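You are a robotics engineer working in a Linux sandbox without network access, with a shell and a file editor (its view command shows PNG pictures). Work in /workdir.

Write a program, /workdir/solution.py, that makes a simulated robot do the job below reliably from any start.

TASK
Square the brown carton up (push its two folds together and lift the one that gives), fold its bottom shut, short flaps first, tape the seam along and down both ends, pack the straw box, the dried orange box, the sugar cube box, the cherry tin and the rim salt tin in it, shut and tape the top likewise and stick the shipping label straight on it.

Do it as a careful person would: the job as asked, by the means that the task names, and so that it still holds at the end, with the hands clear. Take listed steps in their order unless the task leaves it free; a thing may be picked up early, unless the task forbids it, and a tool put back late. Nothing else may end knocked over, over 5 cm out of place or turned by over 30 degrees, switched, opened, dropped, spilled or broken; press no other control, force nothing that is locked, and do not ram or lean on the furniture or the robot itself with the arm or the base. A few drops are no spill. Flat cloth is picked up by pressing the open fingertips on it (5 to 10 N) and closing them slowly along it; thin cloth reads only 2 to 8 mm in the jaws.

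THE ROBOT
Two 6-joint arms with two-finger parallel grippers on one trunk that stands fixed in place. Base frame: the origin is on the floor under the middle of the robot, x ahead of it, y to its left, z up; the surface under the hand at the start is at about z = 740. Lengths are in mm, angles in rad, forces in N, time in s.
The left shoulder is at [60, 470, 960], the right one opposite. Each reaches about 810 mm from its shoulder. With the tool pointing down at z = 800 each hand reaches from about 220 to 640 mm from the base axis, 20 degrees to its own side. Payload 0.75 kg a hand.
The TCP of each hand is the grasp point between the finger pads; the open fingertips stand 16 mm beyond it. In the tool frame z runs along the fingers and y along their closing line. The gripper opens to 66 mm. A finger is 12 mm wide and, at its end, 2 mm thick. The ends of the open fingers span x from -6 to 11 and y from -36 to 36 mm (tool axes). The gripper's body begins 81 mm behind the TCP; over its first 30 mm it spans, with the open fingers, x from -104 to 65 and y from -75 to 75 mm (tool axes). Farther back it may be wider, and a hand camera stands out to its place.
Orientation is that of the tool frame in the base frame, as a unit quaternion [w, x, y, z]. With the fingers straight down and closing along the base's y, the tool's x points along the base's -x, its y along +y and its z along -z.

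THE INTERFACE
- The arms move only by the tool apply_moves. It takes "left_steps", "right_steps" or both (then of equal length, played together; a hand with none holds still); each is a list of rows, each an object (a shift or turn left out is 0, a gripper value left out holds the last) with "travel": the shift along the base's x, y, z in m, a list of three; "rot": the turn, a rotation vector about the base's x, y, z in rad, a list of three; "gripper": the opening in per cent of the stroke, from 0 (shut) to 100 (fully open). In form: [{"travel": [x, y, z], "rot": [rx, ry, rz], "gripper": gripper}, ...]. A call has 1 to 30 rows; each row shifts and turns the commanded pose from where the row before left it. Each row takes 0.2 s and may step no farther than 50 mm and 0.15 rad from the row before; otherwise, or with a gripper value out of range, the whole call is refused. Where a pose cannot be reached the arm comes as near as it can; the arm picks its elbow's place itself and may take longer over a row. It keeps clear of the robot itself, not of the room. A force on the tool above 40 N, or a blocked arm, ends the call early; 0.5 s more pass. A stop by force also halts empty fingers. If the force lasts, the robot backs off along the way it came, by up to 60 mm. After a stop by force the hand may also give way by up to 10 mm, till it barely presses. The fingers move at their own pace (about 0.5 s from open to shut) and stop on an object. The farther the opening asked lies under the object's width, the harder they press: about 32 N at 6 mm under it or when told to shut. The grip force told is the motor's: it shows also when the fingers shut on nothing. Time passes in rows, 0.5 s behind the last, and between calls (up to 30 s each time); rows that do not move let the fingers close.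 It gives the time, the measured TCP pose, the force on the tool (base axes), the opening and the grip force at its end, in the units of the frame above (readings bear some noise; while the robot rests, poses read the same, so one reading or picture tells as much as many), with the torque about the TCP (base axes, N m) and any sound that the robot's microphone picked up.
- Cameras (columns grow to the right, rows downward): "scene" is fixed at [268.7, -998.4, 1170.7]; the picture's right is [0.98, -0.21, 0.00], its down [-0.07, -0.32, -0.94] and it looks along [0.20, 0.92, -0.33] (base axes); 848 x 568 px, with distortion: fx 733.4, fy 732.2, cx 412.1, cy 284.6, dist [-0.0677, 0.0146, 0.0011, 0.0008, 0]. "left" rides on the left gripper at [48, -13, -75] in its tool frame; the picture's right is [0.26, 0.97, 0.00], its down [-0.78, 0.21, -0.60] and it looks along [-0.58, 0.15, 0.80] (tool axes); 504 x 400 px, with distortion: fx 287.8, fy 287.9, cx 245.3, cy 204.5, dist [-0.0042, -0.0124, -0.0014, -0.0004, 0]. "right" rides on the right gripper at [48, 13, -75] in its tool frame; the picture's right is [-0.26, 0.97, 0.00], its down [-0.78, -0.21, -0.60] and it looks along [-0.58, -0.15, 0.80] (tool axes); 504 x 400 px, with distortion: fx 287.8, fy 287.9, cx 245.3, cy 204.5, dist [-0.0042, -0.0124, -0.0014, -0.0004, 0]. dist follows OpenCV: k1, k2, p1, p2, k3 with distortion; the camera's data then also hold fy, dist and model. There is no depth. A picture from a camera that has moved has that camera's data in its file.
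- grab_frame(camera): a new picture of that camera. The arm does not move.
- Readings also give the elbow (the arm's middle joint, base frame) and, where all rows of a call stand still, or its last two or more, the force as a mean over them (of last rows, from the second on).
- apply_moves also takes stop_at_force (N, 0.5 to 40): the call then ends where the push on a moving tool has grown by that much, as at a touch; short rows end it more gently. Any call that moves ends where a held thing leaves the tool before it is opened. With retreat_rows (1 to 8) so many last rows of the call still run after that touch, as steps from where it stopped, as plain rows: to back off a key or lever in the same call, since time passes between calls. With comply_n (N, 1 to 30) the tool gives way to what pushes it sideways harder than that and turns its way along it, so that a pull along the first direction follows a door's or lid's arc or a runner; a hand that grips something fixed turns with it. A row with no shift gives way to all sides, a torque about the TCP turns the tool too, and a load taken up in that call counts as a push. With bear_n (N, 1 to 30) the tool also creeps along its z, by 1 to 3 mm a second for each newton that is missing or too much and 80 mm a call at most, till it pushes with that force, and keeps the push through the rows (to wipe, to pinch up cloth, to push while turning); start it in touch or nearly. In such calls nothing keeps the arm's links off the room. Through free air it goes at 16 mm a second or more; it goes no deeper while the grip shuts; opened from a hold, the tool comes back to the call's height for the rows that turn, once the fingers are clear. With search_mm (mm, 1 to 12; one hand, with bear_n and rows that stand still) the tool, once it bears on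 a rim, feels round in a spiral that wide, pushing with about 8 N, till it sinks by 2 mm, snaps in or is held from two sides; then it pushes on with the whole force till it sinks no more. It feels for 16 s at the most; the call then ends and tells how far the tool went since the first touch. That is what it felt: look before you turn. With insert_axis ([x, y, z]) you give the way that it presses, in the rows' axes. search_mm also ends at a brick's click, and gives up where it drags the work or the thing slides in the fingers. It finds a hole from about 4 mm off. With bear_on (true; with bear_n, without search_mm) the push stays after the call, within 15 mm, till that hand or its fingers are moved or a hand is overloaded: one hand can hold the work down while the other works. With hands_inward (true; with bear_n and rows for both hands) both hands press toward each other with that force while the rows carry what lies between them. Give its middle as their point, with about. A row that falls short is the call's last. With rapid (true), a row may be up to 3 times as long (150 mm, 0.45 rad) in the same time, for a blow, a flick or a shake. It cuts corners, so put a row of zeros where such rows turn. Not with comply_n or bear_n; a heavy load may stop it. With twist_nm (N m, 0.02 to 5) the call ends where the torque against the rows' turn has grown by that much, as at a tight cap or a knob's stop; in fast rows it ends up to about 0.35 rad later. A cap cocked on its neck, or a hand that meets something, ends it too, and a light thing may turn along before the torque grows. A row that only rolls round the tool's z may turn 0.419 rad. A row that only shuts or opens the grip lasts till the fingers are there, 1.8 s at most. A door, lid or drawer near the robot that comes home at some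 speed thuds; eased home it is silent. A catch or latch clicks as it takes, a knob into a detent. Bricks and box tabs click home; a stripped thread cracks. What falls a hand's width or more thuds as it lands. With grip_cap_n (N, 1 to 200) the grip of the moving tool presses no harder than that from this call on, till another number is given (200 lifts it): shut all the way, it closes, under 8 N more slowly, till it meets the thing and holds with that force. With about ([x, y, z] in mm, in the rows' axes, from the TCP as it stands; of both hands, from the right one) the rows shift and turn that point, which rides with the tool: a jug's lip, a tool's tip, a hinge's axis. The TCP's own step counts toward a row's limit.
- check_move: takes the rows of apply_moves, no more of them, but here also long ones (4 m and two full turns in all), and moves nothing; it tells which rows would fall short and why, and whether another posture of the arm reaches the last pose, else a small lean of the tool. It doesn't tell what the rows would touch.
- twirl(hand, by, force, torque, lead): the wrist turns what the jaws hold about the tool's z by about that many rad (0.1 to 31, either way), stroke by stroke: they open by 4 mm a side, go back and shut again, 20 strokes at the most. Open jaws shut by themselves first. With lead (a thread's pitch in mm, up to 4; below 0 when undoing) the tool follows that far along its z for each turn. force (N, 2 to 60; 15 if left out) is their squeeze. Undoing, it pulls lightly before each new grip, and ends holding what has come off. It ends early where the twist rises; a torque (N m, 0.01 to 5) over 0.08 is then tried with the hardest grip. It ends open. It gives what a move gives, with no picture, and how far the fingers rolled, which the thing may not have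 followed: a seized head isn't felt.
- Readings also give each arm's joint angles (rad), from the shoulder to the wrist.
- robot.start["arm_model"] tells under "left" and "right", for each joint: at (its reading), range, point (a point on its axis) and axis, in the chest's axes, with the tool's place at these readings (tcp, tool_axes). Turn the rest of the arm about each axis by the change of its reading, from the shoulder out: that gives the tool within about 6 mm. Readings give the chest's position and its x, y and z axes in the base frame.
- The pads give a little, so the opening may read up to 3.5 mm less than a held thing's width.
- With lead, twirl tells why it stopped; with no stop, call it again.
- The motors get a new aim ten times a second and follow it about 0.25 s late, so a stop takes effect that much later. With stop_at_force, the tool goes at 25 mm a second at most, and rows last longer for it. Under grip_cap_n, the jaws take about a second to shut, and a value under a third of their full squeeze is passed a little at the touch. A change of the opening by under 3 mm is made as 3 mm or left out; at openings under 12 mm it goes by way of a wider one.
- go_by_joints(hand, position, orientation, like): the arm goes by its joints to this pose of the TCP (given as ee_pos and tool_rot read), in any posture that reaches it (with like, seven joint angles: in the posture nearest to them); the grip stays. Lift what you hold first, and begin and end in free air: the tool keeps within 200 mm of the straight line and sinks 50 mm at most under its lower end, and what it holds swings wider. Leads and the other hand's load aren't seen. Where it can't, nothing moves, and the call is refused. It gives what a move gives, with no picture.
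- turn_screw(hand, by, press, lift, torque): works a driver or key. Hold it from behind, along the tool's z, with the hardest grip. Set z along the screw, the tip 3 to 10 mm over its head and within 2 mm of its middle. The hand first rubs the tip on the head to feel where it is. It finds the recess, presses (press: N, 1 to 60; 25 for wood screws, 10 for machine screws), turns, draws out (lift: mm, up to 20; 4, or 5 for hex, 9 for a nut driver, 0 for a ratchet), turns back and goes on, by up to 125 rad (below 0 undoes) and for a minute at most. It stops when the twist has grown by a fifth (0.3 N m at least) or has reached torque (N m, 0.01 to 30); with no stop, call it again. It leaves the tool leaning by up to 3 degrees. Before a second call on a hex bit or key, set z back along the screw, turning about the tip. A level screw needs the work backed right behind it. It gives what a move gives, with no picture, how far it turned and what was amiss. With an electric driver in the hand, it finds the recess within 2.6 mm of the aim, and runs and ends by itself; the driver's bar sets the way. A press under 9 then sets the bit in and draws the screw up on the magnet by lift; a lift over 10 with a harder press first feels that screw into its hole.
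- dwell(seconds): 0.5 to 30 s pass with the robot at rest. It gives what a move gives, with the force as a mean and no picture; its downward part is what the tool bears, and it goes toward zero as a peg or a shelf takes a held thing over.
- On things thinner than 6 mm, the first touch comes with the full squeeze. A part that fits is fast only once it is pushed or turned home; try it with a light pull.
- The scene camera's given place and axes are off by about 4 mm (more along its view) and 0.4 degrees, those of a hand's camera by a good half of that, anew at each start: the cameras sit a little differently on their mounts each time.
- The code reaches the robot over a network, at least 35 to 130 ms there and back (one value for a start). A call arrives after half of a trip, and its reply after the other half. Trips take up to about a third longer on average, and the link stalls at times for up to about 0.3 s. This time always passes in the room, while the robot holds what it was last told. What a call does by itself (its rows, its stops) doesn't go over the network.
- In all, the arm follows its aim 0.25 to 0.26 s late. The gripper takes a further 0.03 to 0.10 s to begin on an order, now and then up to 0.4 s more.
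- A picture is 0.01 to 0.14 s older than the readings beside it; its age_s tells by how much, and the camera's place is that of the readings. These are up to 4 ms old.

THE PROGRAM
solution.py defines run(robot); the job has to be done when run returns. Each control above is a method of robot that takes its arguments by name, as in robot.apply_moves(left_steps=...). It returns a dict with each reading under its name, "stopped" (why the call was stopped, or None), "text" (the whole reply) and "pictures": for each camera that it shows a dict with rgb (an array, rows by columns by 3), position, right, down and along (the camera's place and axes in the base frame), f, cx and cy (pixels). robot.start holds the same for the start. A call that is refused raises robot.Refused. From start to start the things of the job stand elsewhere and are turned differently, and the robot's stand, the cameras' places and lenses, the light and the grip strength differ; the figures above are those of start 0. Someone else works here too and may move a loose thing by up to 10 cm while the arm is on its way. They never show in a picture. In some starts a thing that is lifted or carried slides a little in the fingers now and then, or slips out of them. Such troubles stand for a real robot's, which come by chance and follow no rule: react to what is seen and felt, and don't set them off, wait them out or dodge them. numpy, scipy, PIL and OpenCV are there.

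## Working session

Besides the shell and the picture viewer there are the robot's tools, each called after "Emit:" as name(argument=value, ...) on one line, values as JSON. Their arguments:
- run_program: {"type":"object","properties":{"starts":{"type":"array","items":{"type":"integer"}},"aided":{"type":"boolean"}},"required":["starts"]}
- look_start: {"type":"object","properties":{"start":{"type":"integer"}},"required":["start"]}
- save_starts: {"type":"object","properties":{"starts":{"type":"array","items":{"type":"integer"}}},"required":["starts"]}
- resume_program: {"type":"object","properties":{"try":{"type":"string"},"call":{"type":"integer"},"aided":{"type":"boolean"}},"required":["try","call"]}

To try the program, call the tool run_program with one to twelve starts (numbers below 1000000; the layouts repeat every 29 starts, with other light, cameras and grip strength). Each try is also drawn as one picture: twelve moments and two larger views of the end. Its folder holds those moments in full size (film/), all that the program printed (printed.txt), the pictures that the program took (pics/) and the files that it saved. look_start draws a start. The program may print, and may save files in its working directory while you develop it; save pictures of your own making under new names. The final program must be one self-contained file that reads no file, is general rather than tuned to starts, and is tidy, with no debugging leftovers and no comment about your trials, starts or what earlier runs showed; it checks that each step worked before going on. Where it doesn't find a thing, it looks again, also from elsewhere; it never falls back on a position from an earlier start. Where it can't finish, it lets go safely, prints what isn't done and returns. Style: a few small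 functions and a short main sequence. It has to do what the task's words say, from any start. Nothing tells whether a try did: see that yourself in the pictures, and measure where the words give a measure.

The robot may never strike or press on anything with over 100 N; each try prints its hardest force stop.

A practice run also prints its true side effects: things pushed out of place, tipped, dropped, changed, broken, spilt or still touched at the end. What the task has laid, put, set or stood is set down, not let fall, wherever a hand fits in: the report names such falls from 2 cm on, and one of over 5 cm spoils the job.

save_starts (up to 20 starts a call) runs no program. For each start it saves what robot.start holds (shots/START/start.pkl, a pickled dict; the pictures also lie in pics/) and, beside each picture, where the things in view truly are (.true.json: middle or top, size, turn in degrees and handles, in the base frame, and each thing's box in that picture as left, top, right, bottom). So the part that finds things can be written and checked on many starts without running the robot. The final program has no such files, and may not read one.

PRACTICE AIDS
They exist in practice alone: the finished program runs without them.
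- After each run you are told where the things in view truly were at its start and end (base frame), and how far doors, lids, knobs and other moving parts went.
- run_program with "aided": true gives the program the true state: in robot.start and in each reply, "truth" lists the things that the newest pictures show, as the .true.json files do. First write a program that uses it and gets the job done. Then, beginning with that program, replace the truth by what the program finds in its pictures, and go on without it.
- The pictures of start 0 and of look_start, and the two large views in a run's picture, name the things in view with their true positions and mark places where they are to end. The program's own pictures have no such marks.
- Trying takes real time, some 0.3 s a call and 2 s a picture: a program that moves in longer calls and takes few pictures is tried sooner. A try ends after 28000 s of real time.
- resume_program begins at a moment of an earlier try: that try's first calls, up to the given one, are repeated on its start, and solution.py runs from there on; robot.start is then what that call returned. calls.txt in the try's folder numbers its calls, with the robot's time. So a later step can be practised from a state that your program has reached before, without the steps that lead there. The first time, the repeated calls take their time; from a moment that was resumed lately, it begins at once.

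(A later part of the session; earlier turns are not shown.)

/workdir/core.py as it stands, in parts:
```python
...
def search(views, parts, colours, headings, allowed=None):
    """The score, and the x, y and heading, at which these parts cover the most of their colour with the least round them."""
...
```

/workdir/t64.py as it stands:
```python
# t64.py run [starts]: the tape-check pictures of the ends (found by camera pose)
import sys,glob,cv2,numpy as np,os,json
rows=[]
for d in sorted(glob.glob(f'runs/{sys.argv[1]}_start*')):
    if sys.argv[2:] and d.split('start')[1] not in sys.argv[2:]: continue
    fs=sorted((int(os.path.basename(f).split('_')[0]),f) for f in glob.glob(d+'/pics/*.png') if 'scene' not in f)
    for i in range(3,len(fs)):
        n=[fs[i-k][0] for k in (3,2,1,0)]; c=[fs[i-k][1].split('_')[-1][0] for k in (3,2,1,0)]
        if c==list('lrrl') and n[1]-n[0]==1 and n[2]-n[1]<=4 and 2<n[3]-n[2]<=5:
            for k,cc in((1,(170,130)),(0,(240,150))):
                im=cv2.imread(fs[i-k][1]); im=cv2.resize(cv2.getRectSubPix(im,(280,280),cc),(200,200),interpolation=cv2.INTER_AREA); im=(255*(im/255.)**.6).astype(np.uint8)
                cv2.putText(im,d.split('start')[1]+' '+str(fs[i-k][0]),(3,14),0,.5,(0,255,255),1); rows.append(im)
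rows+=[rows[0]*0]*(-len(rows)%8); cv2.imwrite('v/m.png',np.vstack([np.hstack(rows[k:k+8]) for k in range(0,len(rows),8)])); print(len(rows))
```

Emit:
run_program(starts=[236,237,238,239,240,241,242,243,244,245,246,247])

```text
start 236: the program ran to its end; ended at 1166 s after 689 calls; force stops 0; side effects: none; picture: runs/119_start236/film.png
truly, at the start (base frame, mm): brown carton middle [463.0, -14.0, 742.0], turned -88.0 degrees; straw box middle [464.0, 179.0, 753.0], turned 25.0 degrees; brown carton inside top [419.0, -16.0, 828.0], turned -88.0 degrees; dried orange box middle [473.0, 441.0, 757.0], turned -132.0 degrees; sugar cube box middle [438.0, 291.0, 755.0], turned 115.0 degrees; cherry tin middle [638.0, 256.0, 760.0], turned -108.0 degrees; rim salt tin middle [610.0, 386.0, 754.0], turned -42.0 degrees; shipping label middle [604.0, -524.0, 815.0], turned -109.0 degrees; brown carton back bottom flap middle [377.0, -188.0, 752.0], turned to 0.0 degrees (shut 90.0, open 0.0); brown carton back wall middle [470.0, -184.0, 752.0], turned to 178.0 degrees (shut 90.0, open 0.0); brown carton front bottom flap middle [369.0, -18.0, 742.0], turned to 0.0 degrees (shut 90.0, open 0.0); brown carton left bottom flap middle [372.0, 17.0, 749.0], turned to 0.0 degrees (shut 90.0, open 0.0); brown carton back top flap middle [564.0, -180.0, 752.0], turned to 0.0 degrees (shut 90.0, open 0.0); brown carton left wall middle [462.0, 21.0, 749.0], turned to 2.0 degrees (shut 90.0, open 0.0); brown carton front top flap middle [557.0, -10.0, 742.0], turned to 0.0 degrees (shut 90.0, open 0.0); brown carton left top flap middle [551.0, 25.0, 749.0], turned to 0.0 degrees (shut 90.0, open 0.0)
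truly, at the end (base frame, mm): brown carton middle [366.0, -152.0, 792.0], turned 148.0 degrees; shipping label middle [369.0, -99.0, 845.0], turned 58.0 degrees; brown carton front top flap middle [390.0, -115.0, 843.0], turned to 90.2 degrees (shut 90.0, open 0.0); grooved post middle [343.0, -765.0, 797.0], turned 0.0 degrees
truly, parts that move: brown carton back bottom flap turns from 90 (shut) to 0 (open) degrees: 0 at the start, 0 to 90.3 on the way, 90 at the end; brown carton back wall turns from 90 (shut) to 0 (open) degrees: 178 at the start, 45 to 178 on the way, 92.2 at the end; brown carton front bottom flap turns from 90 (shut) to 0 (open) degrees: 0 at the start, -0.2 to 90.3 on the way, 90 at the end; brown carton left bottom flap turns from 90 (shut) to 0 (open) degrees: 0 at the start, 0 to 128.2 on the way, 89.7 at the end; brown carton back top flap turns from 90 (shut) to 0 (open) degrees: 0 at the start, -1.1 to 90.3 on the way, 90 at the end; brown carton left wall turns from 90 (shut) to 0 (open) degrees: 2 at the start, 2 to 135 on the way, 87.8 at the end; brown carton front top flap turns from 90 (shut) to 0 (open) degrees: 0 at the start, -0.5 to 90.3 on the way, 90.2 at the end; brown carton left top flap turns from 90 (shut) to 0 (open) degrees: 0 at the start, -1.7 to 130.4 on the way, 89.9 at the end
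The carton is packed, taped and labelled.

start 237: the program ran to its end; ended at 1180 s after 682 calls; force stops 0; side effects: none; picture: runs/119_start237/film.png
truly, at the start (base frame, mm): brown carton middle [356.0, 146.0, 742.0], turned -75.0 degrees; straw box middle [459.0, 477.0, 753.0], turned -103.0 degrees; brown carton inside top [313.0, 134.0, 828.0], turned -75.0 degrees; dried orange box middle [324.0, 514.0, 757.0], turned 129.0 degrees; sugar cube box middle [519.0, 285.0, 755.0], turned 87.0 degrees; cherry tin middle [316.0, 348.0, 760.0], turned -109.0 degrees; rim salt tin middle [555.0, 379.0, 754.0], turned 66.0 degrees; shipping label middle [616.0, -415.0, 815.0], turned -103.0 degrees; brown carton back bottom flap middle [311.0, -43.0, 752.0], turned to 0.0 degrees (shut 90.0, open 0.0); brown carton back wall middle [401.0, -17.0, 752.0], turned to 178.0 degrees (shut 90.0, open 0.0); brown carton front bottom flap middle [265.0, 121.0, 742.0], turned to 0.0 degrees (shut 90.0, open 0.0); brown carton left bottom flap middle [260.0, 156.0, 749.0], turned to 0.0 degrees (shut 90.0, open 0.0); brown carton left wall middle [346.0, 180.0, 749.0], turned to 2.0 degrees (shut 90.0, open 0.0); brown carton back top flap middle [492.0, 8.0, 752.0], turned to 0.0 degrees (shut 90.0, open 0.0); brown carton front top flap middle [446.0, 171.0, 742.0], turned to 0.0 degrees (shut 90.0, open 0.0); brown carton left top flap middle [433.0, 204.0, 749.0], turned to 0.0 degrees (shut 90.0, open 0.0)
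truly, at the end (base frame, mm): brown carton middle [355.0, -83.0, 792.0], turned 157.0 degrees; shipping label middle [349.0, -31.0, 845.0], turned 67.0 degrees; grooved post middle [293.0, -665.0, 797.0], turned 0.0 degrees; pink star pane middle [380.0, -710.0, 799.0], turned -90.0 degrees; mirror pane middle [425.0, -710.0, 799.0], turned -90.0 degrees; grooved post middle [295.0, -753.0, 797.0], turned -90.0 degrees; blue star pane middle [470.0, -710.0, 799.0], turned -90.0 degrees; light bar middle [212.0, -715.0, 748.0], turned -90.0 degrees
truly, parts that move: brown carton back bottom flap turns from 90 (shut) to 0 (open) degrees: 0 at the start, -0.3 to 90.3 on the way, 90 at the end; brown carton back wall turns from 90 (shut) to 0 (open) degrees: 178 at the start, 45 to 178 on the way, 91.8 at the end; brown carton front bottom flap turns from 90 (shut) to 0 (open) degrees: 0 at the start, -0.4 to 90.3 on the way, 90 at the end; brown carton left bottom flap turns from 90 (shut) to 0 (open) degrees: 0 at the start, 0 to 128.7 on the way, 89.7 at the end; brown carton left wall turns from 90 (shut) to 0 (open) degrees: 2 at the start, 2 to 135 on the way, 88.2 at the end; brown carton back top flap turns from 90 (shut) to 0 (open) degrees: 0 at the start, -0.5 to 90.4 on the way, 89.9 at the end; brown carton front top flap turns from 90 (shut) to 0 (open) degrees: 0 at the start, -0.8 to 90.3 on the way, 90.1 at the end; brown carton left top flap turns from 90 (shut) to 0 (open) degrees: 0 at the start, -1.6 to 131.5 on the way, 89.9 at the end
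The carton is packed, taped and labelled.

start 238: the program ran to its end; ended at 1176 s after 713 calls; force stops 0; side effects: none; picture: runs/119_start238/film.png
truly, at the start (base frame, mm): brown carton middle [402.0, -54.0, 742.0], turned -77.0 degrees; straw box middle [377.0, 319.0, 753.0], turned -81.0 degrees; brown carton inside top [359.0, -65.0, 828.0], turned -77.0 degrees; dried orange box middle [309.0, 134.0, 757.0], turned -173.0 degrees; sugar cube box middle [448.0, 216.0, 755.0], turned 85.0 degrees; cherry tin middle [577.0, 90.0, 760.0], turned -151.0 degrees; rim salt tin middle [546.0, 237.0, 754.0], turned 73.0 degrees; shipping label middle [442.0, -594.0, 815.0], turned -56.0 degrees; brown carton left wall middle [394.0, -20.0, 749.0], turned to 2.0 degrees (shut 90.0, open 0.0); brown carton left bottom flap middle [306.0, -41.0, 749.0], turned to 0.0 degrees (shut 90.0, open 0.0); brown carton front bottom flap middle [311.0, -76.0, 742.0], turned to 0.0 degrees (shut 90.0, open 0.0); brown carton left top flap middle [481.0, 0.0, 749.0], turned to 0.0 degrees (shut 90.0, open 0.0); brown carton back bottom flap middle [350.0, -241.0, 752.0], turned to 0.0 degrees (shut 90.0, open 0.0); brown carton back wall middle [441.0, -220.0, 752.0], turned to 178.0 degrees (shut 90.0, open 0.0); brown carton front top flap middle [493.0, -33.0, 742.0], turned to 0.0 degrees (shut 90.0, open 0.0); brown carton back top flap middle [532.0, -198.0, 752.0], turned to 0.0 degrees (shut 90.0, open 0.0)
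truly, at the end (base frame, mm): brown carton middle [365.0, -149.0, 792.0], turned 148.0 degrees; shipping label middle [366.0, -95.0, 845.0], turned 58.0 degrees; label feeder middle [464.0, -580.0, 777.0], turned -56.0 degrees; brown carton front top flap middle [387.0, -113.0, 843.0], turned to 90.2 degrees (shut 90.0, open 0.0); red tape gun middle [544.0, -412.0, 769.0], turned -6.0 degrees
truly, parts that move: brown carton left wall turns from 90 (shut) to 0 (open) degrees: 2 at the start, 2 to 135 on the way, 87.8 at the end; brown carton left bottom flap turns from 90 (shut) to 0 (open) degrees: 0 at the start, 0 to 126.6 on the way, 89.7 at the end; brown carton front bottom flap turns from 90 (shut) to 0 (open) degrees: 0 at the start, -0.8 to 90.3 on the way, 90 at the end; brown carton left top flap turns from 90 (shut) to 0 (open) degrees: 0 at the start, -1.5 to 131.2 on the way, 89.9 at the end; brown carton back bottom flap turns from 90 (shut) to 0 (open) degrees: 0 at the start, 0 to 90.3 on the way, 90 at the end; brown carton back wall turns from 90 (shut) to 0 (open) degrees: 178 at the start, 45 to 178 on the way, 92.2 at the end; brown carton front top flap turns from 90 (shut) to 0 (open) degrees: 0 at the start, -0.2 to 90.3 on the way, 90.2 at the end; brown carton back top flap turns from 90 (shut) to 0 (open) degrees: 0 at the start, -0.4 to 90.3 on the way, 89.9 at the end
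The carton is packed, taped and labelled.

start 239: the program ran to its end; ended at 1169 s after 686 calls; force stops 0; side effects: none; picture: runs/119_start239/film.png
truly, at the start (base frame, mm): brown carton middle [375.0, 85.0, 742.0], turned -90.0 degrees; straw box middle [373.0, 295.0, 753.0], turned -73.0 degrees; brown carton inside top [330.0, 85.0, 828.0], turned -90.0 degrees; dried orange box middle [563.0, 410.0, 757.0], turned 2.0 degrees; sugar cube box middle [282.0, 295.0, 755.0], turned -86.0 degrees; cherry tin middle [282.0, 475.0, 760.0], turned 135.0 degrees; rim salt tin middle [442.0, 471.0, 754.0], turned -36.0 degrees; shipping label middle [465.0, -455.0, 815.0], turned -90.0 degrees; brown carton back bottom flap middle [281.0, -85.0, 752.0], turned to 0.0 degrees (shut 90.0, open 0.0); brown carton back wall middle [375.0, -85.0, 752.0], turned to 178.0 degrees (shut 90.0, open 0.0); brown carton right bottom flap middle [285.0, -120.0, 745.0], turned to -0.0 degrees (shut 90.0, open 0.0); brown carton front bottom flap middle [281.0, 85.0, 742.0], turned to 0.0 degrees (shut 90.0, open 0.0); brown carton right wall middle [375.0, -120.0, 745.0], turned to 2.0 degrees (shut 90.0, open 0.0); brown carton left bottom flap middle [285.0, 120.0, 749.0], turned to 0.0 degrees (shut 90.0, open 0.0); brown carton left wall middle [375.0, 120.0, 749.0], turned to 2.0 degrees (shut 90.0, open 0.0); brown carton back top flap middle [469.0, -85.0, 752.0], turned to 0.0 degrees (shut 90.0, open 0.0)
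truly, at the end (base frame, mm): brown carton middle [365.0, -148.0, 792.0], turned 150.0 degrees; shipping label middle [364.0, -94.0, 845.0], turned 59.0 degrees; label feeder middle [491.0, -455.0, 777.0], turned -90.0 degrees; red tape gun middle [410.0, -316.0, 769.0], turned 5.0 degrees; brown carton front top flap middle [387.0, -110.0, 843.0], turned to 90.1 degrees (shut 90.0, open 0.0); pink star pane middle [330.0, -760.0, 799.0], turned -90.0 degrees; mirror pane middle [375.0, -760.0, 799.0], turned -90.0 degrees
truly, parts that move: brown carton back bottom flap turns from 90 (shut) to 0 (open) degrees: 0 at the start, 0 to 90.3 on the way, 90 at the end; brown carton back wall turns from 90 (shut) to 0 (open) degrees: 178 at the start, 45 to 178 on the way, 92.3 at the end; brown carton right bottom flap turns from 90 (shut) to 0 (open) degrees: -0 at the start, -0 to 131.4 on the way, 89.7 at the end; brown carton front bottom flap turns from 90 (shut) to 0 (open) degrees: 0 at the start, -0.6 to 90.3 on the way, 90 at the end; brown carton right wall turns from 90 (shut) to 0 (open) degrees: 2 at the start, 2 to 135 on the way, 87.7 at the end; brown carton left bottom flap turns from 90 (shut) to 0 (open) degrees: 0 at the start, 0 to 129.2 on the way, 89.7 at the end; brown carton left wall turns from 90 (shut) to 0 (open) degrees: 2 at the start, 2 to 135 on the way, 87.7 at the end; brown carton back top flap turns from 90 (shut) to 0 (open) degrees: 0 at the start, -0.2 to 90.4 on the way, 89.9 at the end
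The carton is packed, taped and labelled.

start 240: the program ran to its end; ended at 1329 s after 775 calls; force stops 0; side effects: none; picture: runs/119_start240/film.png
truly, at the start (base frame, mm): brown carton middle [425.0, 85.0, 742.0], turned -90.0 degrees; straw box middle [342.0, 440.0, 753.0], turned 95.0 degrees; brown carton inside top [380.0, 85.0, 828.0], turned -90.0 degrees; dried orange box middle [608.0, 329.0, 757.0], turned -16.0 degrees; sugar cube box middle [386.0, 292.0, 755.0], turned 154.0 degrees; cherry tin middle [297.0, 305.0, 760.0], turned -78.0 degrees; rim salt tin middle [442.0, 484.0, 754.0], turned -139.0 degrees; shipping label middle [515.0, -455.0, 815.0], turned -90.0 degrees; brown carton back bottom flap middle [331.0, -85.0, 752.0], turned to 0.0 degrees (shut 90.0, open 0.0); brown carton back wall middle [425.0, -85.0, 752.0], turned to 178.0 degrees (shut 90.0, open 0.0); brown carton right bottom flap middle [335.0, -120.0, 745.0], turned to -0.0 degrees (shut 90.0, open 0.0); brown carton right wall middle [425.0, -120.0, 745.0], turned to 2.0 degrees (shut 90.0, open 0.0); brown carton front bottom flap middle [331.0, 85.0, 742.0], turned to 0.0 degrees (shut 90.0, open 0.0); brown carton left bottom flap middle [335.0, 120.0, 749.0], turned to 0.0 degrees (shut 90.0, open 0.0); brown carton back top flap middle [519.0, -85.0, 752.0], turned to 0.0 degrees (shut 90.0, open 0.0); brown carton left wall middle [425.0, 120.0, 749.0], turned to 2.0 degrees (shut 90.0, open 0.0)
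truly, at the end (base frame, mm): brown carton middle [354.0, -139.0, 876.0], turned -32.0 degrees; brown carton inside top [401.0, -65.0, 921.0], turned -32.0 degrees; cherry tin middle [297.0, 305.0, 760.0], turned -78.0 degrees; shipping label middle [515.0, -455.0, 815.0], turned -90.0 degrees; brown carton front bottom flap middle [377.0, -102.0, 927.0], turned to 90.1 degrees (shut 90.0, open 0.0); grooved post middle [293.0, -715.0, 797.0], turned 0.0 degrees; red tape gun middle [467.0, -312.0, 769.0], turned 6.0 degrees; label feeder middle [541.0, -455.0, 777.0], turned -90.0 degrees; brown carton right bottom flap middle [471.0, -108.0, 923.0], turned to 90.0 degrees (shut 90.0, open 0.0); brown carton right wall middle [507.0, -132.0, 876.0], turned to 87.7 degrees (shut 90.0, open 0.0); brown carton front top flap middle [355.0, -138.0, 783.0], turned to 1.5 degrees (shut 90.0, open 0.0); pink star pane middle [380.0, -760.0, 799.0], turned -90.0 degrees
truly, parts that move: brown carton back bottom flap turns from 90 (shut) to 0 (open) degrees: 0 at the start, -0.1 to 90.3 on the way, 90.3 at the end; brown carton back wall turns from 90 (shut) to 0 (open) degrees: 178 at the start, 45 to 178 on the way, 92.3 at the end; brown carton right bottom flap turns from 90 (shut) to 0 (open) degrees: -0 at the start, -0 to 131 on the way, 90 at the end; brown carton right wall turns from 90 (shut) to 0 (open) degrees: 2 at the start, 2 to 135 on the way, 87.7 at the end; brown carton front bottom flap turns from 90 (shut) to 0 (open) degrees: 0 at the start, -0.3 to 90.3 on the way, 90.1 at the end; brown carton left bottom flap turns from 90 (shut) to 0 (open) degrees: 0 at the start, 0 to 123.8 on the way, 90 at the end; brown carton back top flap turns from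 90 (shut) to 0 (open) degrees: 0 at the start, 0 to 1.7 on the way, 1.1 at the end; brown carton left wall turns from 90 (shut) to 0 (open) degrees: 2 at the start, 2 to 135 on the way, 87.7 at the end
Trying again, as the tape does not cover the seam and both ends.
Trying again, as the tape does not cover the seam and both ends.
Trying again, as the tape does not cover the seam and both ends.
Trying again, as the tape does not cover the seam and both ends.
Stopped, as the tape does not cover the seam and both ends. Not done: shutting and taping the bottom; turning the carton upright; packing the five things; shutting and taping the top; sticking the label on.

start 241: the program ran to its end; ended at 1288 s after 735 calls; force stops 0; side effects: none; picture: runs/119_start241/film.png
truly, at the start (base frame, mm): brown carton middle [525.0, 185.0, 742.0], turned -90.0 degrees; straw box middle [383.0, 546.0, 753.0], turned -90.0 degrees; brown carton inside top [480.0, 185.0, 828.0], turned -90.0 degrees; dried orange box middle [704.0, 212.0, 757.0], turned -93.0 degrees; sugar cube box middle [499.0, 435.0, 755.0], turned 97.0 degrees; cherry tin middle [638.0, 438.0, 760.0], turned 84.0 degrees; rim salt tin middle [607.0, 576.0, 754.0], turned 11.0 degrees; shipping label middle [615.0, -355.0, 815.0], turned -90.0 degrees; brown carton back bottom flap middle [431.0, 15.0, 752.0], turned to 0.0 degrees (shut 90.0, open 0.0); brown carton right bottom flap middle [435.0, -20.0, 745.0], turned to -0.0 degrees (shut 90.0, open 0.0); brown carton back wall middle [525.0, 15.0, 752.0], turned to 178.0 degrees (shut 90.0, open 0.0); brown carton left bottom flap middle [435.0, 220.0, 749.0], turned to 0.0 degrees (shut 90.0, open 0.0); brown carton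 front bottom flap middle [431.0, 185.0, 742.0], turned to 0.0 degrees (shut 90.0, open 0.0); brown carton left wall middle [525.0, 220.0, 749.0], turned to 2.0 degrees (shut 90.0, open 0.0); brown carton back top flap middle [619.0, 15.0, 752.0], turned to 0.0 degrees (shut 90.0, open 0.0)
truly, at the end (base frame, mm): brown carton middle [385.0, -77.0, 792.0], turned 151.0 degrees; shipping label middle [386.0, -22.0, 845.0], turned 61.0 degrees; grooved post middle [393.0, -615.0, 797.0], turned 0.0 degrees; grooved post middle [395.0, -703.0, 797.0], turned -90.0 degrees; pink star pane middle [480.0, -660.0, 799.0], turned -90.0 degrees; light bar middle [312.0, -665.0, 748.0], turned -90.0 degrees; mirror pane middle [525.0, -660.0, 799.0], turned -90.0 degrees
truly, parts that move: brown carton back bottom flap turns from 90 (shut) to 0 (open) degrees: 0 at the start, -0.4 to 90.3 on the way, 90 at the end; brown carton right bottom flap turns from 90 (shut) to 0 (open) degrees: -0 at the start, -0 to 126.6 on the way, 89.7 at the end; brown carton back wall turns from 90 (shut) to 0 (open) degrees: 178 at the start, 45 to 178 on the way, 92.2 at the end; brown carton left bottom flap turns from 90 (shut) to 0 (open) degrees: 0 at the start, -1.3 to 125 on the way, 89.7 at the end; brown carton front bottom flap turns from 90 (shut) to 0 (open) degrees: 0 at the start, -0.4 to 90.3 on the way, 90 at the end; brown carton left wall turns from 90 (shut) to 0 (open) degrees: 2 at the start, 2 to 135 on the way, 87.8 at the end; brown carton back top flap turns from 90 (shut) to 0 (open) degrees: 0 at the start, -0.2 to 90.3 on the way, 89.8 at the end; brown carton left top flap turns from 90 (shut) to 0 (open) degrees: 0 at the start, 0 to 130.7 on the way,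 89.8 at the end
Trying again, as a move was cut short (stopped in row 6 (left hand): the held thing left the tool; the commanded pose is now the measured one).
Trying again, as the cherry tin seems to have been moved.
The carton is packed, taped and labelled.

start 242: the program ran to its end; ended at 1293 s after 769 calls; force stops 0; side effects: none; picture: runs/119_start242/film.png
truly, at the start (base frame, mm): brown carton middle [425.0, 85.0, 742.0], turned -90.0 degrees; straw box middle [324.0, 382.0, 753.0], turned 137.0 degrees; brown carton inside top [380.0, 85.0, 828.0], turned -90.0 degrees; dried orange box middle [403.0, 270.0, 757.0], turned -170.0 degrees; sugar cube box middle [440.0, 425.0, 755.0], turned -164.0 degrees; cherry tin middle [587.0, 371.0, 760.0], turned 177.0 degrees; rim salt tin middle [609.0, 100.0, 754.0], turned 29.0 degrees; shipping label middle [515.0, -455.0, 815.0], turned -90.0 degrees; grooved post middle [293.0, -715.0, 797.0], turned 0.0 degrees; pink star pane middle [380.0, -760.0, 799.0], turned -90.0 degrees; mirror pane middle [425.0, -760.0, 799.0], turned -90.0 degrees; blue star pane middle [470.0, -760.0, 799.0], turned -90.0 degrees; grooved post middle [295.0, -803.0, 797.0], turned -90.0 degrees; pane holder middle [425.0, -760.0, 756.0], turned -90.0 degrees; label feeder middle [541.0, -455.0, 777.0], turned -90.0 degrees; light bar middle [212.0, -765.0, 748.0], turned -90.0 degrees
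truly, at the end (base frame, mm): brown carton middle [371.0, -147.0, 792.0], turned 147.0 degrees; shipping label middle [374.0, -96.0, 845.0], turned 56.0 degrees; red tape gun middle [463.0, -317.0, 769.0], turned 5.0 degrees; label feeder middle [541.0, -455.0, 777.0], turned -90.0 degrees; grooved post middle [293.0, -715.0, 797.0], turned 0.0 degrees; brown carton front top flap middle [394.0, -110.0, 843.0], turned to 90.1 degrees (shut 90.0, open 0.0); pink star pane middle [380.0, -760.0, 799.0], turned -90.0 degrees
truly, parts that move: brown carton left bottom flap turns from 90 (shut) to 0 (open) degrees: 0 at the start, 0 to 128.4 on the way, 89.7 at the end; brown carton left wall turns from 90 (shut) to 0 (open) degrees: 2 at the start, 2 to 135 on the way, 88.9 at the end; brown carton front bottom flap turns from 90 (shut) to 0 (open) degrees: 0 at the start, -0.9 to 90.3 on the way, 90 at the end; brown carton left top flap turns from 90 (shut) to 0 (open) degrees: 0 at the start, -1.6 to 127.2 on the way, 89.8 at the end; brown carton front top flap turns from 90 (shut) to 0 (open) degrees: 0 at the start, -0.8 to 90.3 on the way, 90.1 at the end; brown carton back bottom flap turns from 90 (shut) to 0 (open) degrees: 0 at the start, -0.9 to 90.4 on the way, 90 at the end; brown carton back wall turns from 90 (shut) to 0 (open) degrees: 178 at the start, 45 to 178 on the way, 91.1 at the end; brown carton back top flap turns from 90 (shut) to 0 (open) degrees: 0 at the start, 0 to 90.4 on the way, 90 at the end
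Trying again, as the dried orange box seems to have been moved.
Trying again, as the dried orange box seems to have been moved.
Trying again, as the dried orange box seems to have been moved.
Trying again, as the rim salt tin seems to have been moved.
Trying again, as the rim salt tin seems to have been moved.
Trying again, as the rim salt tin seems to have been moved.
The carton is packed, taped and labelled.

start 243: the program ran to its end; ended at 1254 s after 697 calls; force stops 0; side effects: none; picture: runs/119_start243/film.png
truly, at the start (base frame, mm): straw box middle [314.0, 294.0, 753.0], turned 51.0 degrees; brown carton inside top [317.0, -9.0, 828.0], turned -63.0 degrees; dried orange box middle [441.0, 288.0, 757.0], turned -171.0 degrees; sugar cube box middle [576.0, 175.0, 755.0], turned 166.0 degrees; cherry tin middle [422.0, 422.0, 760.0], turned -68.0 degrees; rim salt tin middle [553.0, 364.0, 754.0], turned -127.0 degrees; shipping label middle [564.0, -554.0, 815.0], turned -58.0 degrees; brown carton back bottom flap middle [350.0, -183.0, 752.0], turned to 0.0 degrees (shut 90.0, open 0.0); brown carton back wall middle [433.0, -140.0, 752.0], turned to 178.0 degrees (shut 90.0, open 0.0); brown carton front bottom flap middle [273.0, -31.0, 742.0], turned to 0.0 degrees (shut 90.0, open 0.0); brown carton left bottom flap middle [261.0, 2.0, 749.0], turned to 0.0 degrees (shut 90.0, open 0.0); brown carton right bottom flap middle [369.0, -212.0, 745.0], turned to -0.0 degrees (shut 90.0, open 0.0); brown carton left wall middle [341.0, 43.0, 749.0], turned to 2.0 degrees (shut 90.0, open 0.0); brown carton back top flap middle [517.0, -98.0, 752.0], turned to 0.0 degrees (shut 90.0, open 0.0); brown carton front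 top flap middle [441.0, 54.0, 742.0], turned to 0.0 degrees (shut 90.0, open 0.0); brown carton left top flap middle [421.0, 83.0, 749.0], turned to 0.0 degrees (shut 90.0, open 0.0)
truly, at the end (base frame, mm): brown carton middle [367.0, -151.0, 792.0], turned 147.0 degrees; shipping label middle [368.0, -98.0, 845.0], turned 56.0 degrees; red tape gun middle [471.0, -348.0, 769.0], turned -3.0 degrees; brown carton front top flap middle [390.0, -115.0, 843.0], turned to 90.1 degrees (shut 90.0, open 0.0); grooved post middle [293.0, -765.0, 797.0], turned 0.0 degrees; label feeder middle [586.0, -540.0, 777.0], turned -58.0 degrees
truly, parts that move: brown carton back bottom flap turns from 90 (shut) to 0 (open) degrees: 0 at the start, -1.4 to 90.3 on the way, 90 at the end; brown carton back wall turns from 90 (shut) to 0 (open) degrees: 178 at the start, 45 to 178 on the way, 92.3 at the end; brown carton front bottom flap turns from 90 (shut) to 0 (open) degrees: 0 at the start, -1.1 to 90.3 on the way, 90 at the end; brown carton left bottom flap turns from 90 (shut) to 0 (open) degrees: 0 at the start, 0 to 125.1 on the way, 89.7 at the end; brown carton right bottom flap turns from 90 (shut) to 0 (open) degrees: -0 at the start, -0 to 131.3 on the way, 89.7 at the end; brown carton left wall turns from 90 (shut) to 0 (open) degrees: 2 at the start, 2 to 135 on the way, 87.7 at the end; brown carton back top flap turns from 90 (shut) to 0 (open) degrees: 0 at the start, 0 to 90.3 on the way, 89.9 at the end; brown carton front top flap turns from 90 (shut) to 0 (open) degrees: 0 at the start, 0 to 90.3 on the way, 90.1 at the end
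The carton is packed, taped and labelled.

start 244: the program ran to its end; ended at 1462 s after 908 calls; force stops 0; side effects: none; picture: runs/119_start244/film.png
truly, at the start (base frame, mm): brown carton middle [483.0, -50.0, 742.0], turned -105.0 degrees; straw box middle [305.0, 193.0, 753.0], turned -84.0 degrees; brown carton inside top [440.0, -39.0, 828.0], turned -105.0 degrees; dried orange box middle [647.0, 265.0, 757.0], turned 161.0 degrees; sugar cube box middle [479.0, 191.0, 755.0], turned 87.0 degrees; cherry tin middle [422.0, 322.0, 760.0], turned 55.0 degrees; rim salt tin middle [537.0, 365.0, 754.0], turned -148.0 degrees; shipping label middle [386.0, -570.0, 815.0], turned -115.0 degrees; brown carton back bottom flap middle [349.0, -190.0, 752.0], turned to 0.0 degrees (shut 90.0, open 0.0); brown carton right bottom flap middle [344.0, -225.0, 745.0], turned to -0.0 degrees (shut 90.0, open 0.0); brown carton back wall middle [440.0, -214.0, 752.0], turned to 178.0 degrees (shut 90.0, open 0.0); brown carton front bottom flap middle [392.0, -26.0, 742.0], turned to 0.0 degrees (shut 90.0, open 0.0); brown carton right wall middle [431.0, -248.0, 745.0], turned to 2.0 degrees (shut 90.0, open 0.0); brown carton left bottom flap middle [405.0, 7.0, 749.0], turned to 0.0 degrees (shut 90.0, open 0.0); brown carton left wall middle [492.0, -16.0, 749.0], turned to 2.0 degrees (shut 90.0, open 0.0); brown carton back top flap middle [531.0, -238.0, 752.0], turned to 0.0 degrees (shut 90.0, open 0.0)
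truly, at the end (base frame, mm): brown carton middle [362.0, -138.0, 792.0], turned 147.0 degrees; shipping label middle [367.0, -83.0, 845.0], turned 58.0 degrees; label feeder middle [409.0, -581.0, 777.0], turned -115.0 degrees; brown carton front top flap middle [385.0, -102.0, 843.0], turned to 90.2 degrees (shut 90.0, open 0.0); red tape gun middle [554.0, -407.0, 769.0], turned -11.0 degrees
truly, parts that move: brown carton back bottom flap turns from 90 (shut) to 0 (open) degrees: 0 at the start, -0.8 to 90.3 on the way, 90 at the end; brown carton right bottom flap turns from 90 (shut) to 0 (open) degrees: -0 at the start, -0 to 126.4 on the way, 89.7 at the end; brown carton back wall turns from 90 (shut) to 0 (open) degrees: 178 at the start, 45 to 178 on the way, 92.2 at the end; brown carton front bottom flap turns from 90 (shut) to 0 (open) degrees: 0 at the start, -0.6 to 90.3 on the way, 90 at the end; brown carton right wall turns from 90 (shut) to 0 (open) degrees: 2 at the start, 2 to 135 on the way, 87.8 at the end; brown carton left bottom flap turns from 90 (shut) to 0 (open) degrees: 0 at the start, 0 to 125.6 on the way, 89.7 at the end; brown carton left wall turns from 90 (shut) to 0 (open) degrees: 2 at the start, 2 to 135 on the way, 87.8 at the end; brown carton back top flap turns from 90 (shut) to 0 (open) degrees: 0 at the start, -0.6 to 90.3 on the way, 89.9 at the end
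Trying again, as the carton's folds did not give.
Trying again, as the dried orange box seems to have been moved.
Trying again, as the tape does not cover the seam and both ends.
The carton is packed, taped and labelled.

start 245: the program ran to its end; ended at 1228 s after 690 calls; force stops 0; side effects: none; picture: runs/119_start245/film.png
truly, at the start (base frame, mm): brown carton middle [420.0, 72.0, 742.0], turned -74.0 degrees; straw box middle [326.0, 300.0, 753.0], turned -69.0 degrees; brown carton inside top [377.0, 60.0, 828.0], turned -74.0 degrees; dried orange box middle [610.0, 389.0, 757.0], turned 115.0 degrees; sugar cube box middle [585.0, 193.0, 755.0], turned -86.0 degrees; cherry tin middle [448.0, 294.0, 760.0], turned -69.0 degrees; rim salt tin middle [447.0, 402.0, 754.0], turned 39.0 degrees; shipping label middle [470.0, -509.0, 815.0], turned -97.0 degrees; brown carton left wall middle [411.0, 106.0, 749.0], turned to 2.0 degrees (shut 90.0, open 0.0); brown carton left top flap middle [497.0, 130.0, 749.0], turned to 0.0 degrees (shut 90.0, open 0.0); brown carton left bottom flap middle [324.0, 82.0, 749.0], turned to 0.0 degrees (shut 90.0, open 0.0); brown carton back bottom flap middle [375.0, -117.0, 752.0], turned to 0.0 degrees (shut 90.0, open 0.0); brown carton front top flap middle [510.0, 97.0, 742.0], turned to 0.0 degrees (shut 90.0, open 0.0); brown carton front bottom flap middle [330.0, 47.0, 742.0], turned to 0.0 degrees (shut 90.0, open 0.0); brown carton right bottom flap middle [388.0, -149.0, 745.0], turned to -0.0 degrees (shut 90.0, open 0.0); brown carton back wall middle [466.0, -91.0, 752.0], turned to 178.0 degrees (shut 90.0, open 0.0)
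truly, at the end (base frame, mm): brown carton middle [364.0, -152.0, 792.0], turned 148.0 degrees; shipping label middle [368.0, -98.0, 845.0], turned 58.0 degrees; label feeder middle [496.0, -512.0, 777.0], turned -97.0 degrees; brown carton front top flap middle [387.0, -116.0, 843.0], turned to 90.1 degrees (shut 90.0, open 0.0); grooved post middle [343.0, -765.0, 797.0], turned 0.0 degrees; red tape gun middle [541.0, -321.0, 769.0], turned -6.0 degrees
truly, parts that move: brown carton left wall turns from 90 (shut) to 0 (open) degrees: 2 at the start, 2 to 135 on the way, 87.7 at the end; brown carton left top flap turns from 90 (shut) to 0 (open) degrees: 0 at the start, -1.9 to 131.1 on the way, 89.9 at the end; brown carton left bottom flap turns from 90 (shut) to 0 (open) degrees: 0 at the start, 0 to 128.5 on the way, 89.7 at the end; brown carton back bottom flap turns from 90 (shut) to 0 (open) degrees: 0 at the start, 0 to 90.3 on the way, 90 at the end; brown carton front top flap turns from 90 (shut) to 0 (open) degrees: 0 at the start, -1 to 90.3 on the way, 90.1 at the end; brown carton front bottom flap turns from 90 (shut) to 0 (open) degrees: 0 at the start, -0.4 to 90.3 on the way, 90 at the end; brown carton right bottom flap turns from 90 (shut) to 0 (open) degrees: -0 at the start, -0 to 129.6 on the way, 89.7 at the end; brown carton back wall turns from 90 (shut) to 0 (open) degrees: 178 at the start, 45 to 178 on the way, 92.3 at the end
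The carton is packed, taped and labelled.

start 246: the program ran to its end; ended at 1203 s after 727 calls; force stops 0; side effects: none; picture: runs/119_start246/film.png
truly, at the start (base frame, mm): brown carton middle [475.0, 35.0, 742.0], turned -90.0 degrees; straw box middle [330.0, 314.0, 753.0], turned 73.0 degrees; brown carton inside top [430.0, 35.0, 828.0], turned -90.0 degrees; dried orange box middle [449.0, 207.0, 757.0], turned -167.0 degrees; sugar cube box middle [652.0, 278.0, 755.0], turned 129.0 degrees; cherry tin middle [457.0, 295.0, 760.0], turned -115.0 degrees; rim salt tin middle [619.0, 406.0, 754.0], turned -14.0 degrees; shipping label middle [565.0, -505.0, 815.0], turned -90.0 degrees; brown carton back bottom flap middle [381.0, -135.0, 752.0], turned to 0.0 degrees (shut 90.0, open 0.0); brown carton back wall middle [475.0, -135.0, 752.0], turned to 178.0 degrees (shut 90.0, open 0.0); brown carton front bottom flap middle [381.0, 35.0, 742.0], turned to 0.0 degrees (shut 90.0, open 0.0); brown carton left bottom flap middle [385.0, 70.0, 749.0], turned to 0.0 degrees (shut 90.0, open 0.0); brown carton left wall middle [475.0, 70.0, 749.0], turned to 2.0 degrees (shut 90.0, open 0.0); brown carton back top flap middle [569.0, -135.0, 752.0], turned to 0.0 degrees (shut 90.0, open 0.0); brown carton front top flap middle [569.0, 35.0, 742.0], turned to 0.0 degrees (shut 90.0, open 0.0); brown carton left top flap middle [565.0, 70.0, 749.0], turned to 0.0 degrees (shut 90.0, open 0.0)
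truly, at the end (base frame, mm): brown carton middle [371.0, -150.0, 792.0], turned 149.0 degrees; shipping label middle [374.0, -94.0, 845.0], turned 59.0 degrees; red tape gun middle [518.0, -370.0, 769.0], turned -6.0 degrees; brown carton front top flap middle [394.0, -113.0, 843.0], turned to 90.1 degrees (shut 90.0, open 0.0); grooved post middle [343.0, -765.0, 797.0], turned 0.0 degrees; label feeder middle [591.0, -505.0, 777.0], turned -90.0 degrees
truly, parts that move: brown carton back bottom flap turns from 90 (shut) to 0 (open) degrees: 0 at the start, -1.4 to 90.3 on the way, 90 at the end; brown carton back wall turns from 90 (shut) to 0 (open) degrees: 178 at the start, 45 to 178 on the way, 92.2 at the end; brown carton front bottom flap turns from 90 (shut) to 0 (open) degrees: 0 at the start, -1.5 to 90.3 on the way, 90 at the end; brown carton left bottom flap turns from 90 (shut) to 0 (open) degrees: 0 at the start, 0 to 125.9 on the way, 89.7 at the end; brown carton left wall turns from 90 (shut) to 0 (open) degrees: 2 at the start, 2 to 135 on the way, 87.8 at the end; brown carton back top flap turns from 90 (shut) to 0 (open) degrees: 0 at the start, -1.2 to 90.3 on the way, 89.9 at the end; brown carton front top flap turns from 90 (shut) to 0 (open) degrees: 0 at the start, -0.7 to 90.3 on the way, 90.1 at the end; brown carton left top flap turns from 90 (shut) to 0 (open) degrees: 0 at the start, -1.5 to 129.4 on the way, 89.8 at the end
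The carton is packed, taped and labelled.

start 247: the program ran to its end; ended at 1200 s after 721 calls; force stops 0; side effects: none; picture: runs/119_start247/film.png
truly, at the start (base frame, mm): brown carton middle [475.0, 35.0, 742.0], turned -90.0 degrees; straw box middle [349.0, 298.0, 753.0], turned 59.0 degrees; brown carton inside top [430.0, 35.0, 828.0], turned -90.0 degrees; dried orange box middle [481.0, 279.0, 757.0], turned -100.0 degrees; sugar cube box middle [612.0, 260.0, 755.0], turned -36.0 degrees; cherry tin middle [444.0, 461.0, 760.0], turned -102.0 degrees; rim salt tin middle [615.0, 423.0, 754.0], turned 101.0 degrees; shipping label middle [565.0, -505.0, 815.0], turned -90.0 degrees; brown carton back bottom flap middle [381.0, -135.0, 752.0], turned to 0.0 degrees (shut 90.0, open 0.0); brown carton left bottom flap middle [385.0, 70.0, 749.0], turned to 0.0 degrees (shut 90.0, open 0.0); brown carton front bottom flap middle [381.0, 35.0, 742.0], turned to 0.0 degrees (shut 90.0, open 0.0); brown carton left wall middle [475.0, 70.0, 749.0], turned to 2.0 degrees (shut 90.0, open 0.0); brown carton back wall middle [475.0, -135.0, 752.0], turned to 178.0 degrees (shut 90.0, open 0.0); brown carton left top flap middle [565.0, 70.0, 749.0], turned to 0.0 degrees (shut 90.0, open 0.0); brown carton front top flap middle [569.0, 35.0, 742.0], turned to 0.0 degrees (shut 90.0, open 0.0); brown carton back top flap middle [569.0, -135.0, 752.0], turned to 0.0 degrees (shut 90.0, open 0.0)
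truly, at the end (base frame, mm): brown carton middle [370.0, -143.0, 792.0], turned 147.0 degrees; shipping label middle [375.0, -90.0, 845.0], turned 56.0 degrees; red tape gun middle [520.0, -369.0, 769.0], turned -3.0 degrees; brown carton front top flap middle [393.0, -107.0, 843.0], turned to 90.2 degrees (shut 90.0, open 0.0); grooved post middle [343.0, -765.0, 797.0], turned 0.0 degrees; label feeder middle [591.0, -505.0, 777.0], turned -90.0 degrees
truly, parts that move: brown carton back bottom flap turns from 90 (shut) to 0 (open) degrees: 0 at the start, -0.7 to 90.3 on the way, 90 at the end; brown carton left bottom flap turns from 90 (shut) to 0 (open) degrees: 0 at the start, 0 to 125.2 on the way, 89.7 at the end; brown carton front bottom flap turns from 90 (shut) to 0 (open) degrees: 0 at the start, -1 to 90.3 on the way, 90 at the end; brown carton left wall turns from 90 (shut) to 0 (open) degrees: 2 at the start, 2 to 135 on the way, 87.8 at the end; brown carton back wall turns from 90 (shut) to 0 (open) degrees: 178 at the start, 45 to 178 on the way, 92.2 at the end; brown carton left top flap turns from 90 (shut) to 0 (open) degrees: 0 at the start, -1.1 to 129.4 on the way, 89.9 at the end; brown carton front top flap turns from 90 (shut) to 0 (open) degrees: 0 at the start, -0.4 to 90.3 on the way, 90.2 at the end; brown carton back top flap turns from 90 (shut) to 0 (open) degrees: 0 at the start, -0.1 to 90.3 on the way, 90 at the end
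Trying again, as the carton's folds did not give.
The carton is packed, taped and labelled.
```

```bash
cd /workdir && python3 t64.py 119 240 && cp v/m.png v/m240.png; python3 - <<'E'
import re
for f in ('see.py','steps.py'):
    s=open(f).read()
    for n in 'bare_stretches look_down tape_seam taping stayed tape_on taped'.split():
        m=re.search(r'^def '+n+r'\(.*?(?=^\S)',s,re.S|re.M)
        if m: print('#',f); print(m.group(0).rstrip()); print()
E
sed -n '/^class View/,/def project/p' core.py; ls runs/119_start240/pics | grep png | awk -F_ '$1>230' | tr '\n' ' '
```

```text
24
# see.py
def bare_stretches(rig, carton):
    """Whether the right end, the seam and the left end lack tape anywhere: there they look like the board beside them."""
    def bare(views, line):
        points = apply(carton, np.array(line)[:, None] + np.outer((-14, -9, 9, 14, -40, -34, 34, 40), Y))
        shades = np.array([[view.sample(image, points) for image in (view.warm, np.log(view.bright))] for view in views]); print('  tape', *np.round((shades[..., :4].mean(3) - shades[..., 4:].mean(3)).max(0), 2))
        return np.linalg.norm(shades[..., :4].mean(3) - shades[..., 4:].mean(3), axis=1).max(0).min() < 0.08

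    def end(arm):
        line = [(arm.side * (LENGTH / 2 + BOARD), 0, ON_BOTTOM - down) for down in (12, 21, 30)]
        offsets = [turn(Z, -aslant) @ carton[:3, 0] * arm.side * 230 + Z * 200 for aslant in (50, 57, 64, 71)]
        view = picture(rig, arm, apply(carton, line[1]), offsets, rolls=(0, 90))
        park(rig, arm)
        return bare([view], line)

    seam = bare(look_down(rig, rig.arms, carton), [(along, 0, ON_BOTTOM) for along in range(-110, 111, 10)])
    return end(rig.right), seam, end(rig.left)

# see.py
def look_down(rig, arms, carton, back=60, aside=230):
    """Pictures of the carton, each from over its arm's side of it."""
    offsets = [vec(-back - more, aside + more, 330) for more in (0, 50, 100)]
    postures = {arm: aim_camera(arm, carton[:3, 3], offsets * vec(1, arm.side, 1)) for arm in arms}
    rig.swing(postures, dict.fromkeys(arms, STROKE))
    return [rig.look(arm) for arm in arms]

# see.py
def stayed(item, before, after):
    """True if the item's colour, and the print that its top had before, show better at its place than to any side of it."""
    def top(view, image, shift, margin=0):
        corner = item.size * (0.5, 0.5, 0) // 1 + (margin - 3) * (X + Y)
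        points = lattice(Z * item.size - corner, Z * item.size + corner, 1).reshape(int(2 * corner[1] + 1), -1, 3)
        return view.sample(image, apply(item.pose, points + shift), np.nan).astype(np.float32)

    def lettering(view, *where):
        return np.nan_to_num(np.gradient(cv2.GaussianBlur(top(view, np.log(view.bright), *where), (0, 0), 1), axis=1))

    def likeness(shift):
        colour = np.nan_to_num(top(after, item.colours(after)[0], shift), nan=0.5).mean()
        return colour + cv2.matchTemplate(lettering(after, shift, 8), lettering(before, 0), cv2.TM_CCORR_NORMED).max()

    return likeness(0) > max(0.5, *(likeness(axis * by) for axis in (X, Y) for by in (-56, -40, -24, 24, 40, 56)))

# steps.py
def tape_seam(rig, carton, grip, bare):
    """Up the right end, along the seam and down the left end, where the tape parts as the gun leaves."""
    arm, roller = rig.right, Roller(rig, carton, grip)
    hanging, clear = arm.goal, min(55, carton[2, 3] + ON_BOTTOM - TABLE - 135)
    rig.bear({rig.left: -Z * 12}, 2)
    rig.go(arm, shifted(taping(carton, grip, -END - 25, clear, 14), carton[:3, 1] * 140))
    roller.roll([(-END - 22, clear, 14), (-END - 16, 55, 11)], speed=120)
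    roller.on_end(-1, 1 * bare[0], (55, 11), [(55, 11, 4), (28, 11, 4), (13, 14, 4)], [(3, 16, 4)])
    roller.on_top()
    rig.heard = ""
    roller.on_end(1, 2 * bare[2], (-12, 55), [(0, 55)], [(13, 55)], [(30, 55), (60, 55)])
    roller.roll([(END + 10, 60, 46), (END + 24, 56, 33), (END + 26, -35, 24)], speed=80)
    rig.go(arm, higher(arm, arm.goal, 15, 572), speed=35)      # near full stretch, a quick move reads as a great force
    rig.go(arm, shifted(hanging, Z * (arm.goal[2, 3] + 20 - hanging[2, 3]))); print('rips', 'snap' in rig.heard)

# steps.py
def taping(carton, grip, along, down, lean, across=0):
    """The hand that has the roller so far along the seam and down from the top, and the handle leaning ahead."""
    axes = turn(Y, lean) @ np.column_stack([-Z, -X, Y])
    return carton @ pose((along, across, ON_BOTTOM - down), axes) @ pose(-ROLLER) @ grip

class View:
    """A picture, with the true place of the hand camera that took it."""

    def __init__(self, picture, arm):
        self.rgb, self.arm = picture["rgb"], arm
        self.matrix = np.array([[picture["f"], 0, picture["cx"]], [0, picture["fy"], picture["cy"]], [0, 0, 1]])
        self.dist = np.array(picture["dist"], float)
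        given = pose(picture["position"], axes_from(picture["along"], x=picture["right"]))
        self.read, self.on_hand = arm.read, inverse(arm.nominal(arm.read)) @ given
        self.place()
        smooth = cv2.GaussianBlur(self.rgb.astype(np.float32), (0, 0), 0.7) + 4
        red, green, blue = np.log(smooth).transpose(2, 0, 1)
        self.warm, self.green, self.bright = red - blue, green - (red + blue) / 2, smooth.max(2)

    def place(self):
        """Work out the camera's true pose from what is known of its arm's errors."""
        arm = self.arm
        self.mounted = pose(self.on_hand[:3, 3] + arm.mount[:3], rot(arm.mount[3:]) @ self.on_hand[:3, :3])
        self.tool = arm.forward(arm.true_joints(self.read))
        self.pose = self.tool @ self.mounted

    def balance(self, tone=None):
        """Make the colours relative to the table's; without a guess at its tone, find it beside the carton's."""
        grid = np.stack(np.meshgrid(np.arange(280, 660, 5.0), np.arange(-480, 520, 5.0), [TABLE]), -1).reshape(-1, 3)
        warm, green, bright = (self.sample(image, grid) for image in (self.warm, self.green, self.bright))
        lit = (bright > 60) & (np.abs(green) < 0.13)
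        if tone is None:
            levels = np.arange(-0.2, 1.0, 0.01)
            table, card = ((np.abs(warm[lit, None] - levels - d) < 0.05).sum(0) for d in (0, CARD_WARMTH))
            tone = vec(levels[np.argmax(table * (card + 0.1 * lit.sum()))], 0.02)
        table = lit & (np.abs(warm - tone[0]) < 0.09)
        if table.sum() > 150:
            tone = vec(np.median(warm[table]), np.median(green[table]))
        self.warm, self.green = self.warm - tone[0], self.green - tone[1]
        return tone

    def cardboard(self):
        """How much each pixel looks like the carton, and how much like the table."""
        plain = ramp(np.abs(self.green - 0.01), 0.17, 0.1)
        warm = ramp(self.warm, 0.02, CARD_WARMTH - 0.02)
        return (warm * plain * ramp(self.warm, 0.72, 0.58) * ramp(self.bright, 28, 42),
                (1 - warm) * ramp(self.bright, 45, 60))

    def tinted(self, warm, green):
        """How much each pixel has this colour, and how much another one."""
        share = (self.warm * warm + self.green * green) / (warm ** 2 + green ** 2)
        astray = np.abs(self.warm * green - self.green * warm) / (warm ** 2 + green ** 2)
        inside = ramp(share, 0.25, 0.65) * ramp(astray / np.maximum(share, 0.5), 0.5, 0.3) * ramp(self.bright, 18, 30)
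        return inside, (1 - inside) * ramp(self.bright, 45, 60)

    def project(self, points, camera=None):
254_right.png 256_right.png 259_right.png 273_right.png 290_right.png 346_right.png 351_left.png 352_right.png 354_left.png 355_right.png 357_right.png 360_left.png 370_left.png 371_right.png 373_left.png 374_right.png 377_right.png 380_left.png 391_right.png 393_right.png 395_right.png 408_right.png 423_right.png 464_right.png 468_left.png 469_right.png 471_left.png 472_right.png 474_right.png 477_left.png 488_left.png 489_right.png 491_left.png 492_right.png 494_right.png 497_left.png 506_right.png 508_right.png 510_right.png 524_right.png 541_right.png 581_right.png 585_left.png 586_right.png 588_left.png 589_right.png 591_right.png 595_left.png 605_left.png 606_right.png 608_left.png 609_right.png 611_right.png 614_left.png 625_right.png 627_right.png 629_right.png 643_right.png 659_right.png 701_right.png 705_left.png 706_right.png 708_left.png 709_right.png 711_right.png 714_left.png 724_left.png 725_right.png 727_left.png 728_right.png 730_right.png 733_left.png 743_right.png 745_right.png 747_right.png 757_right.png 775_right.png 815_right.png 819_left.png 820_right.png 822_left.png 823_right.png 825_right.png 828_left.png 
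```

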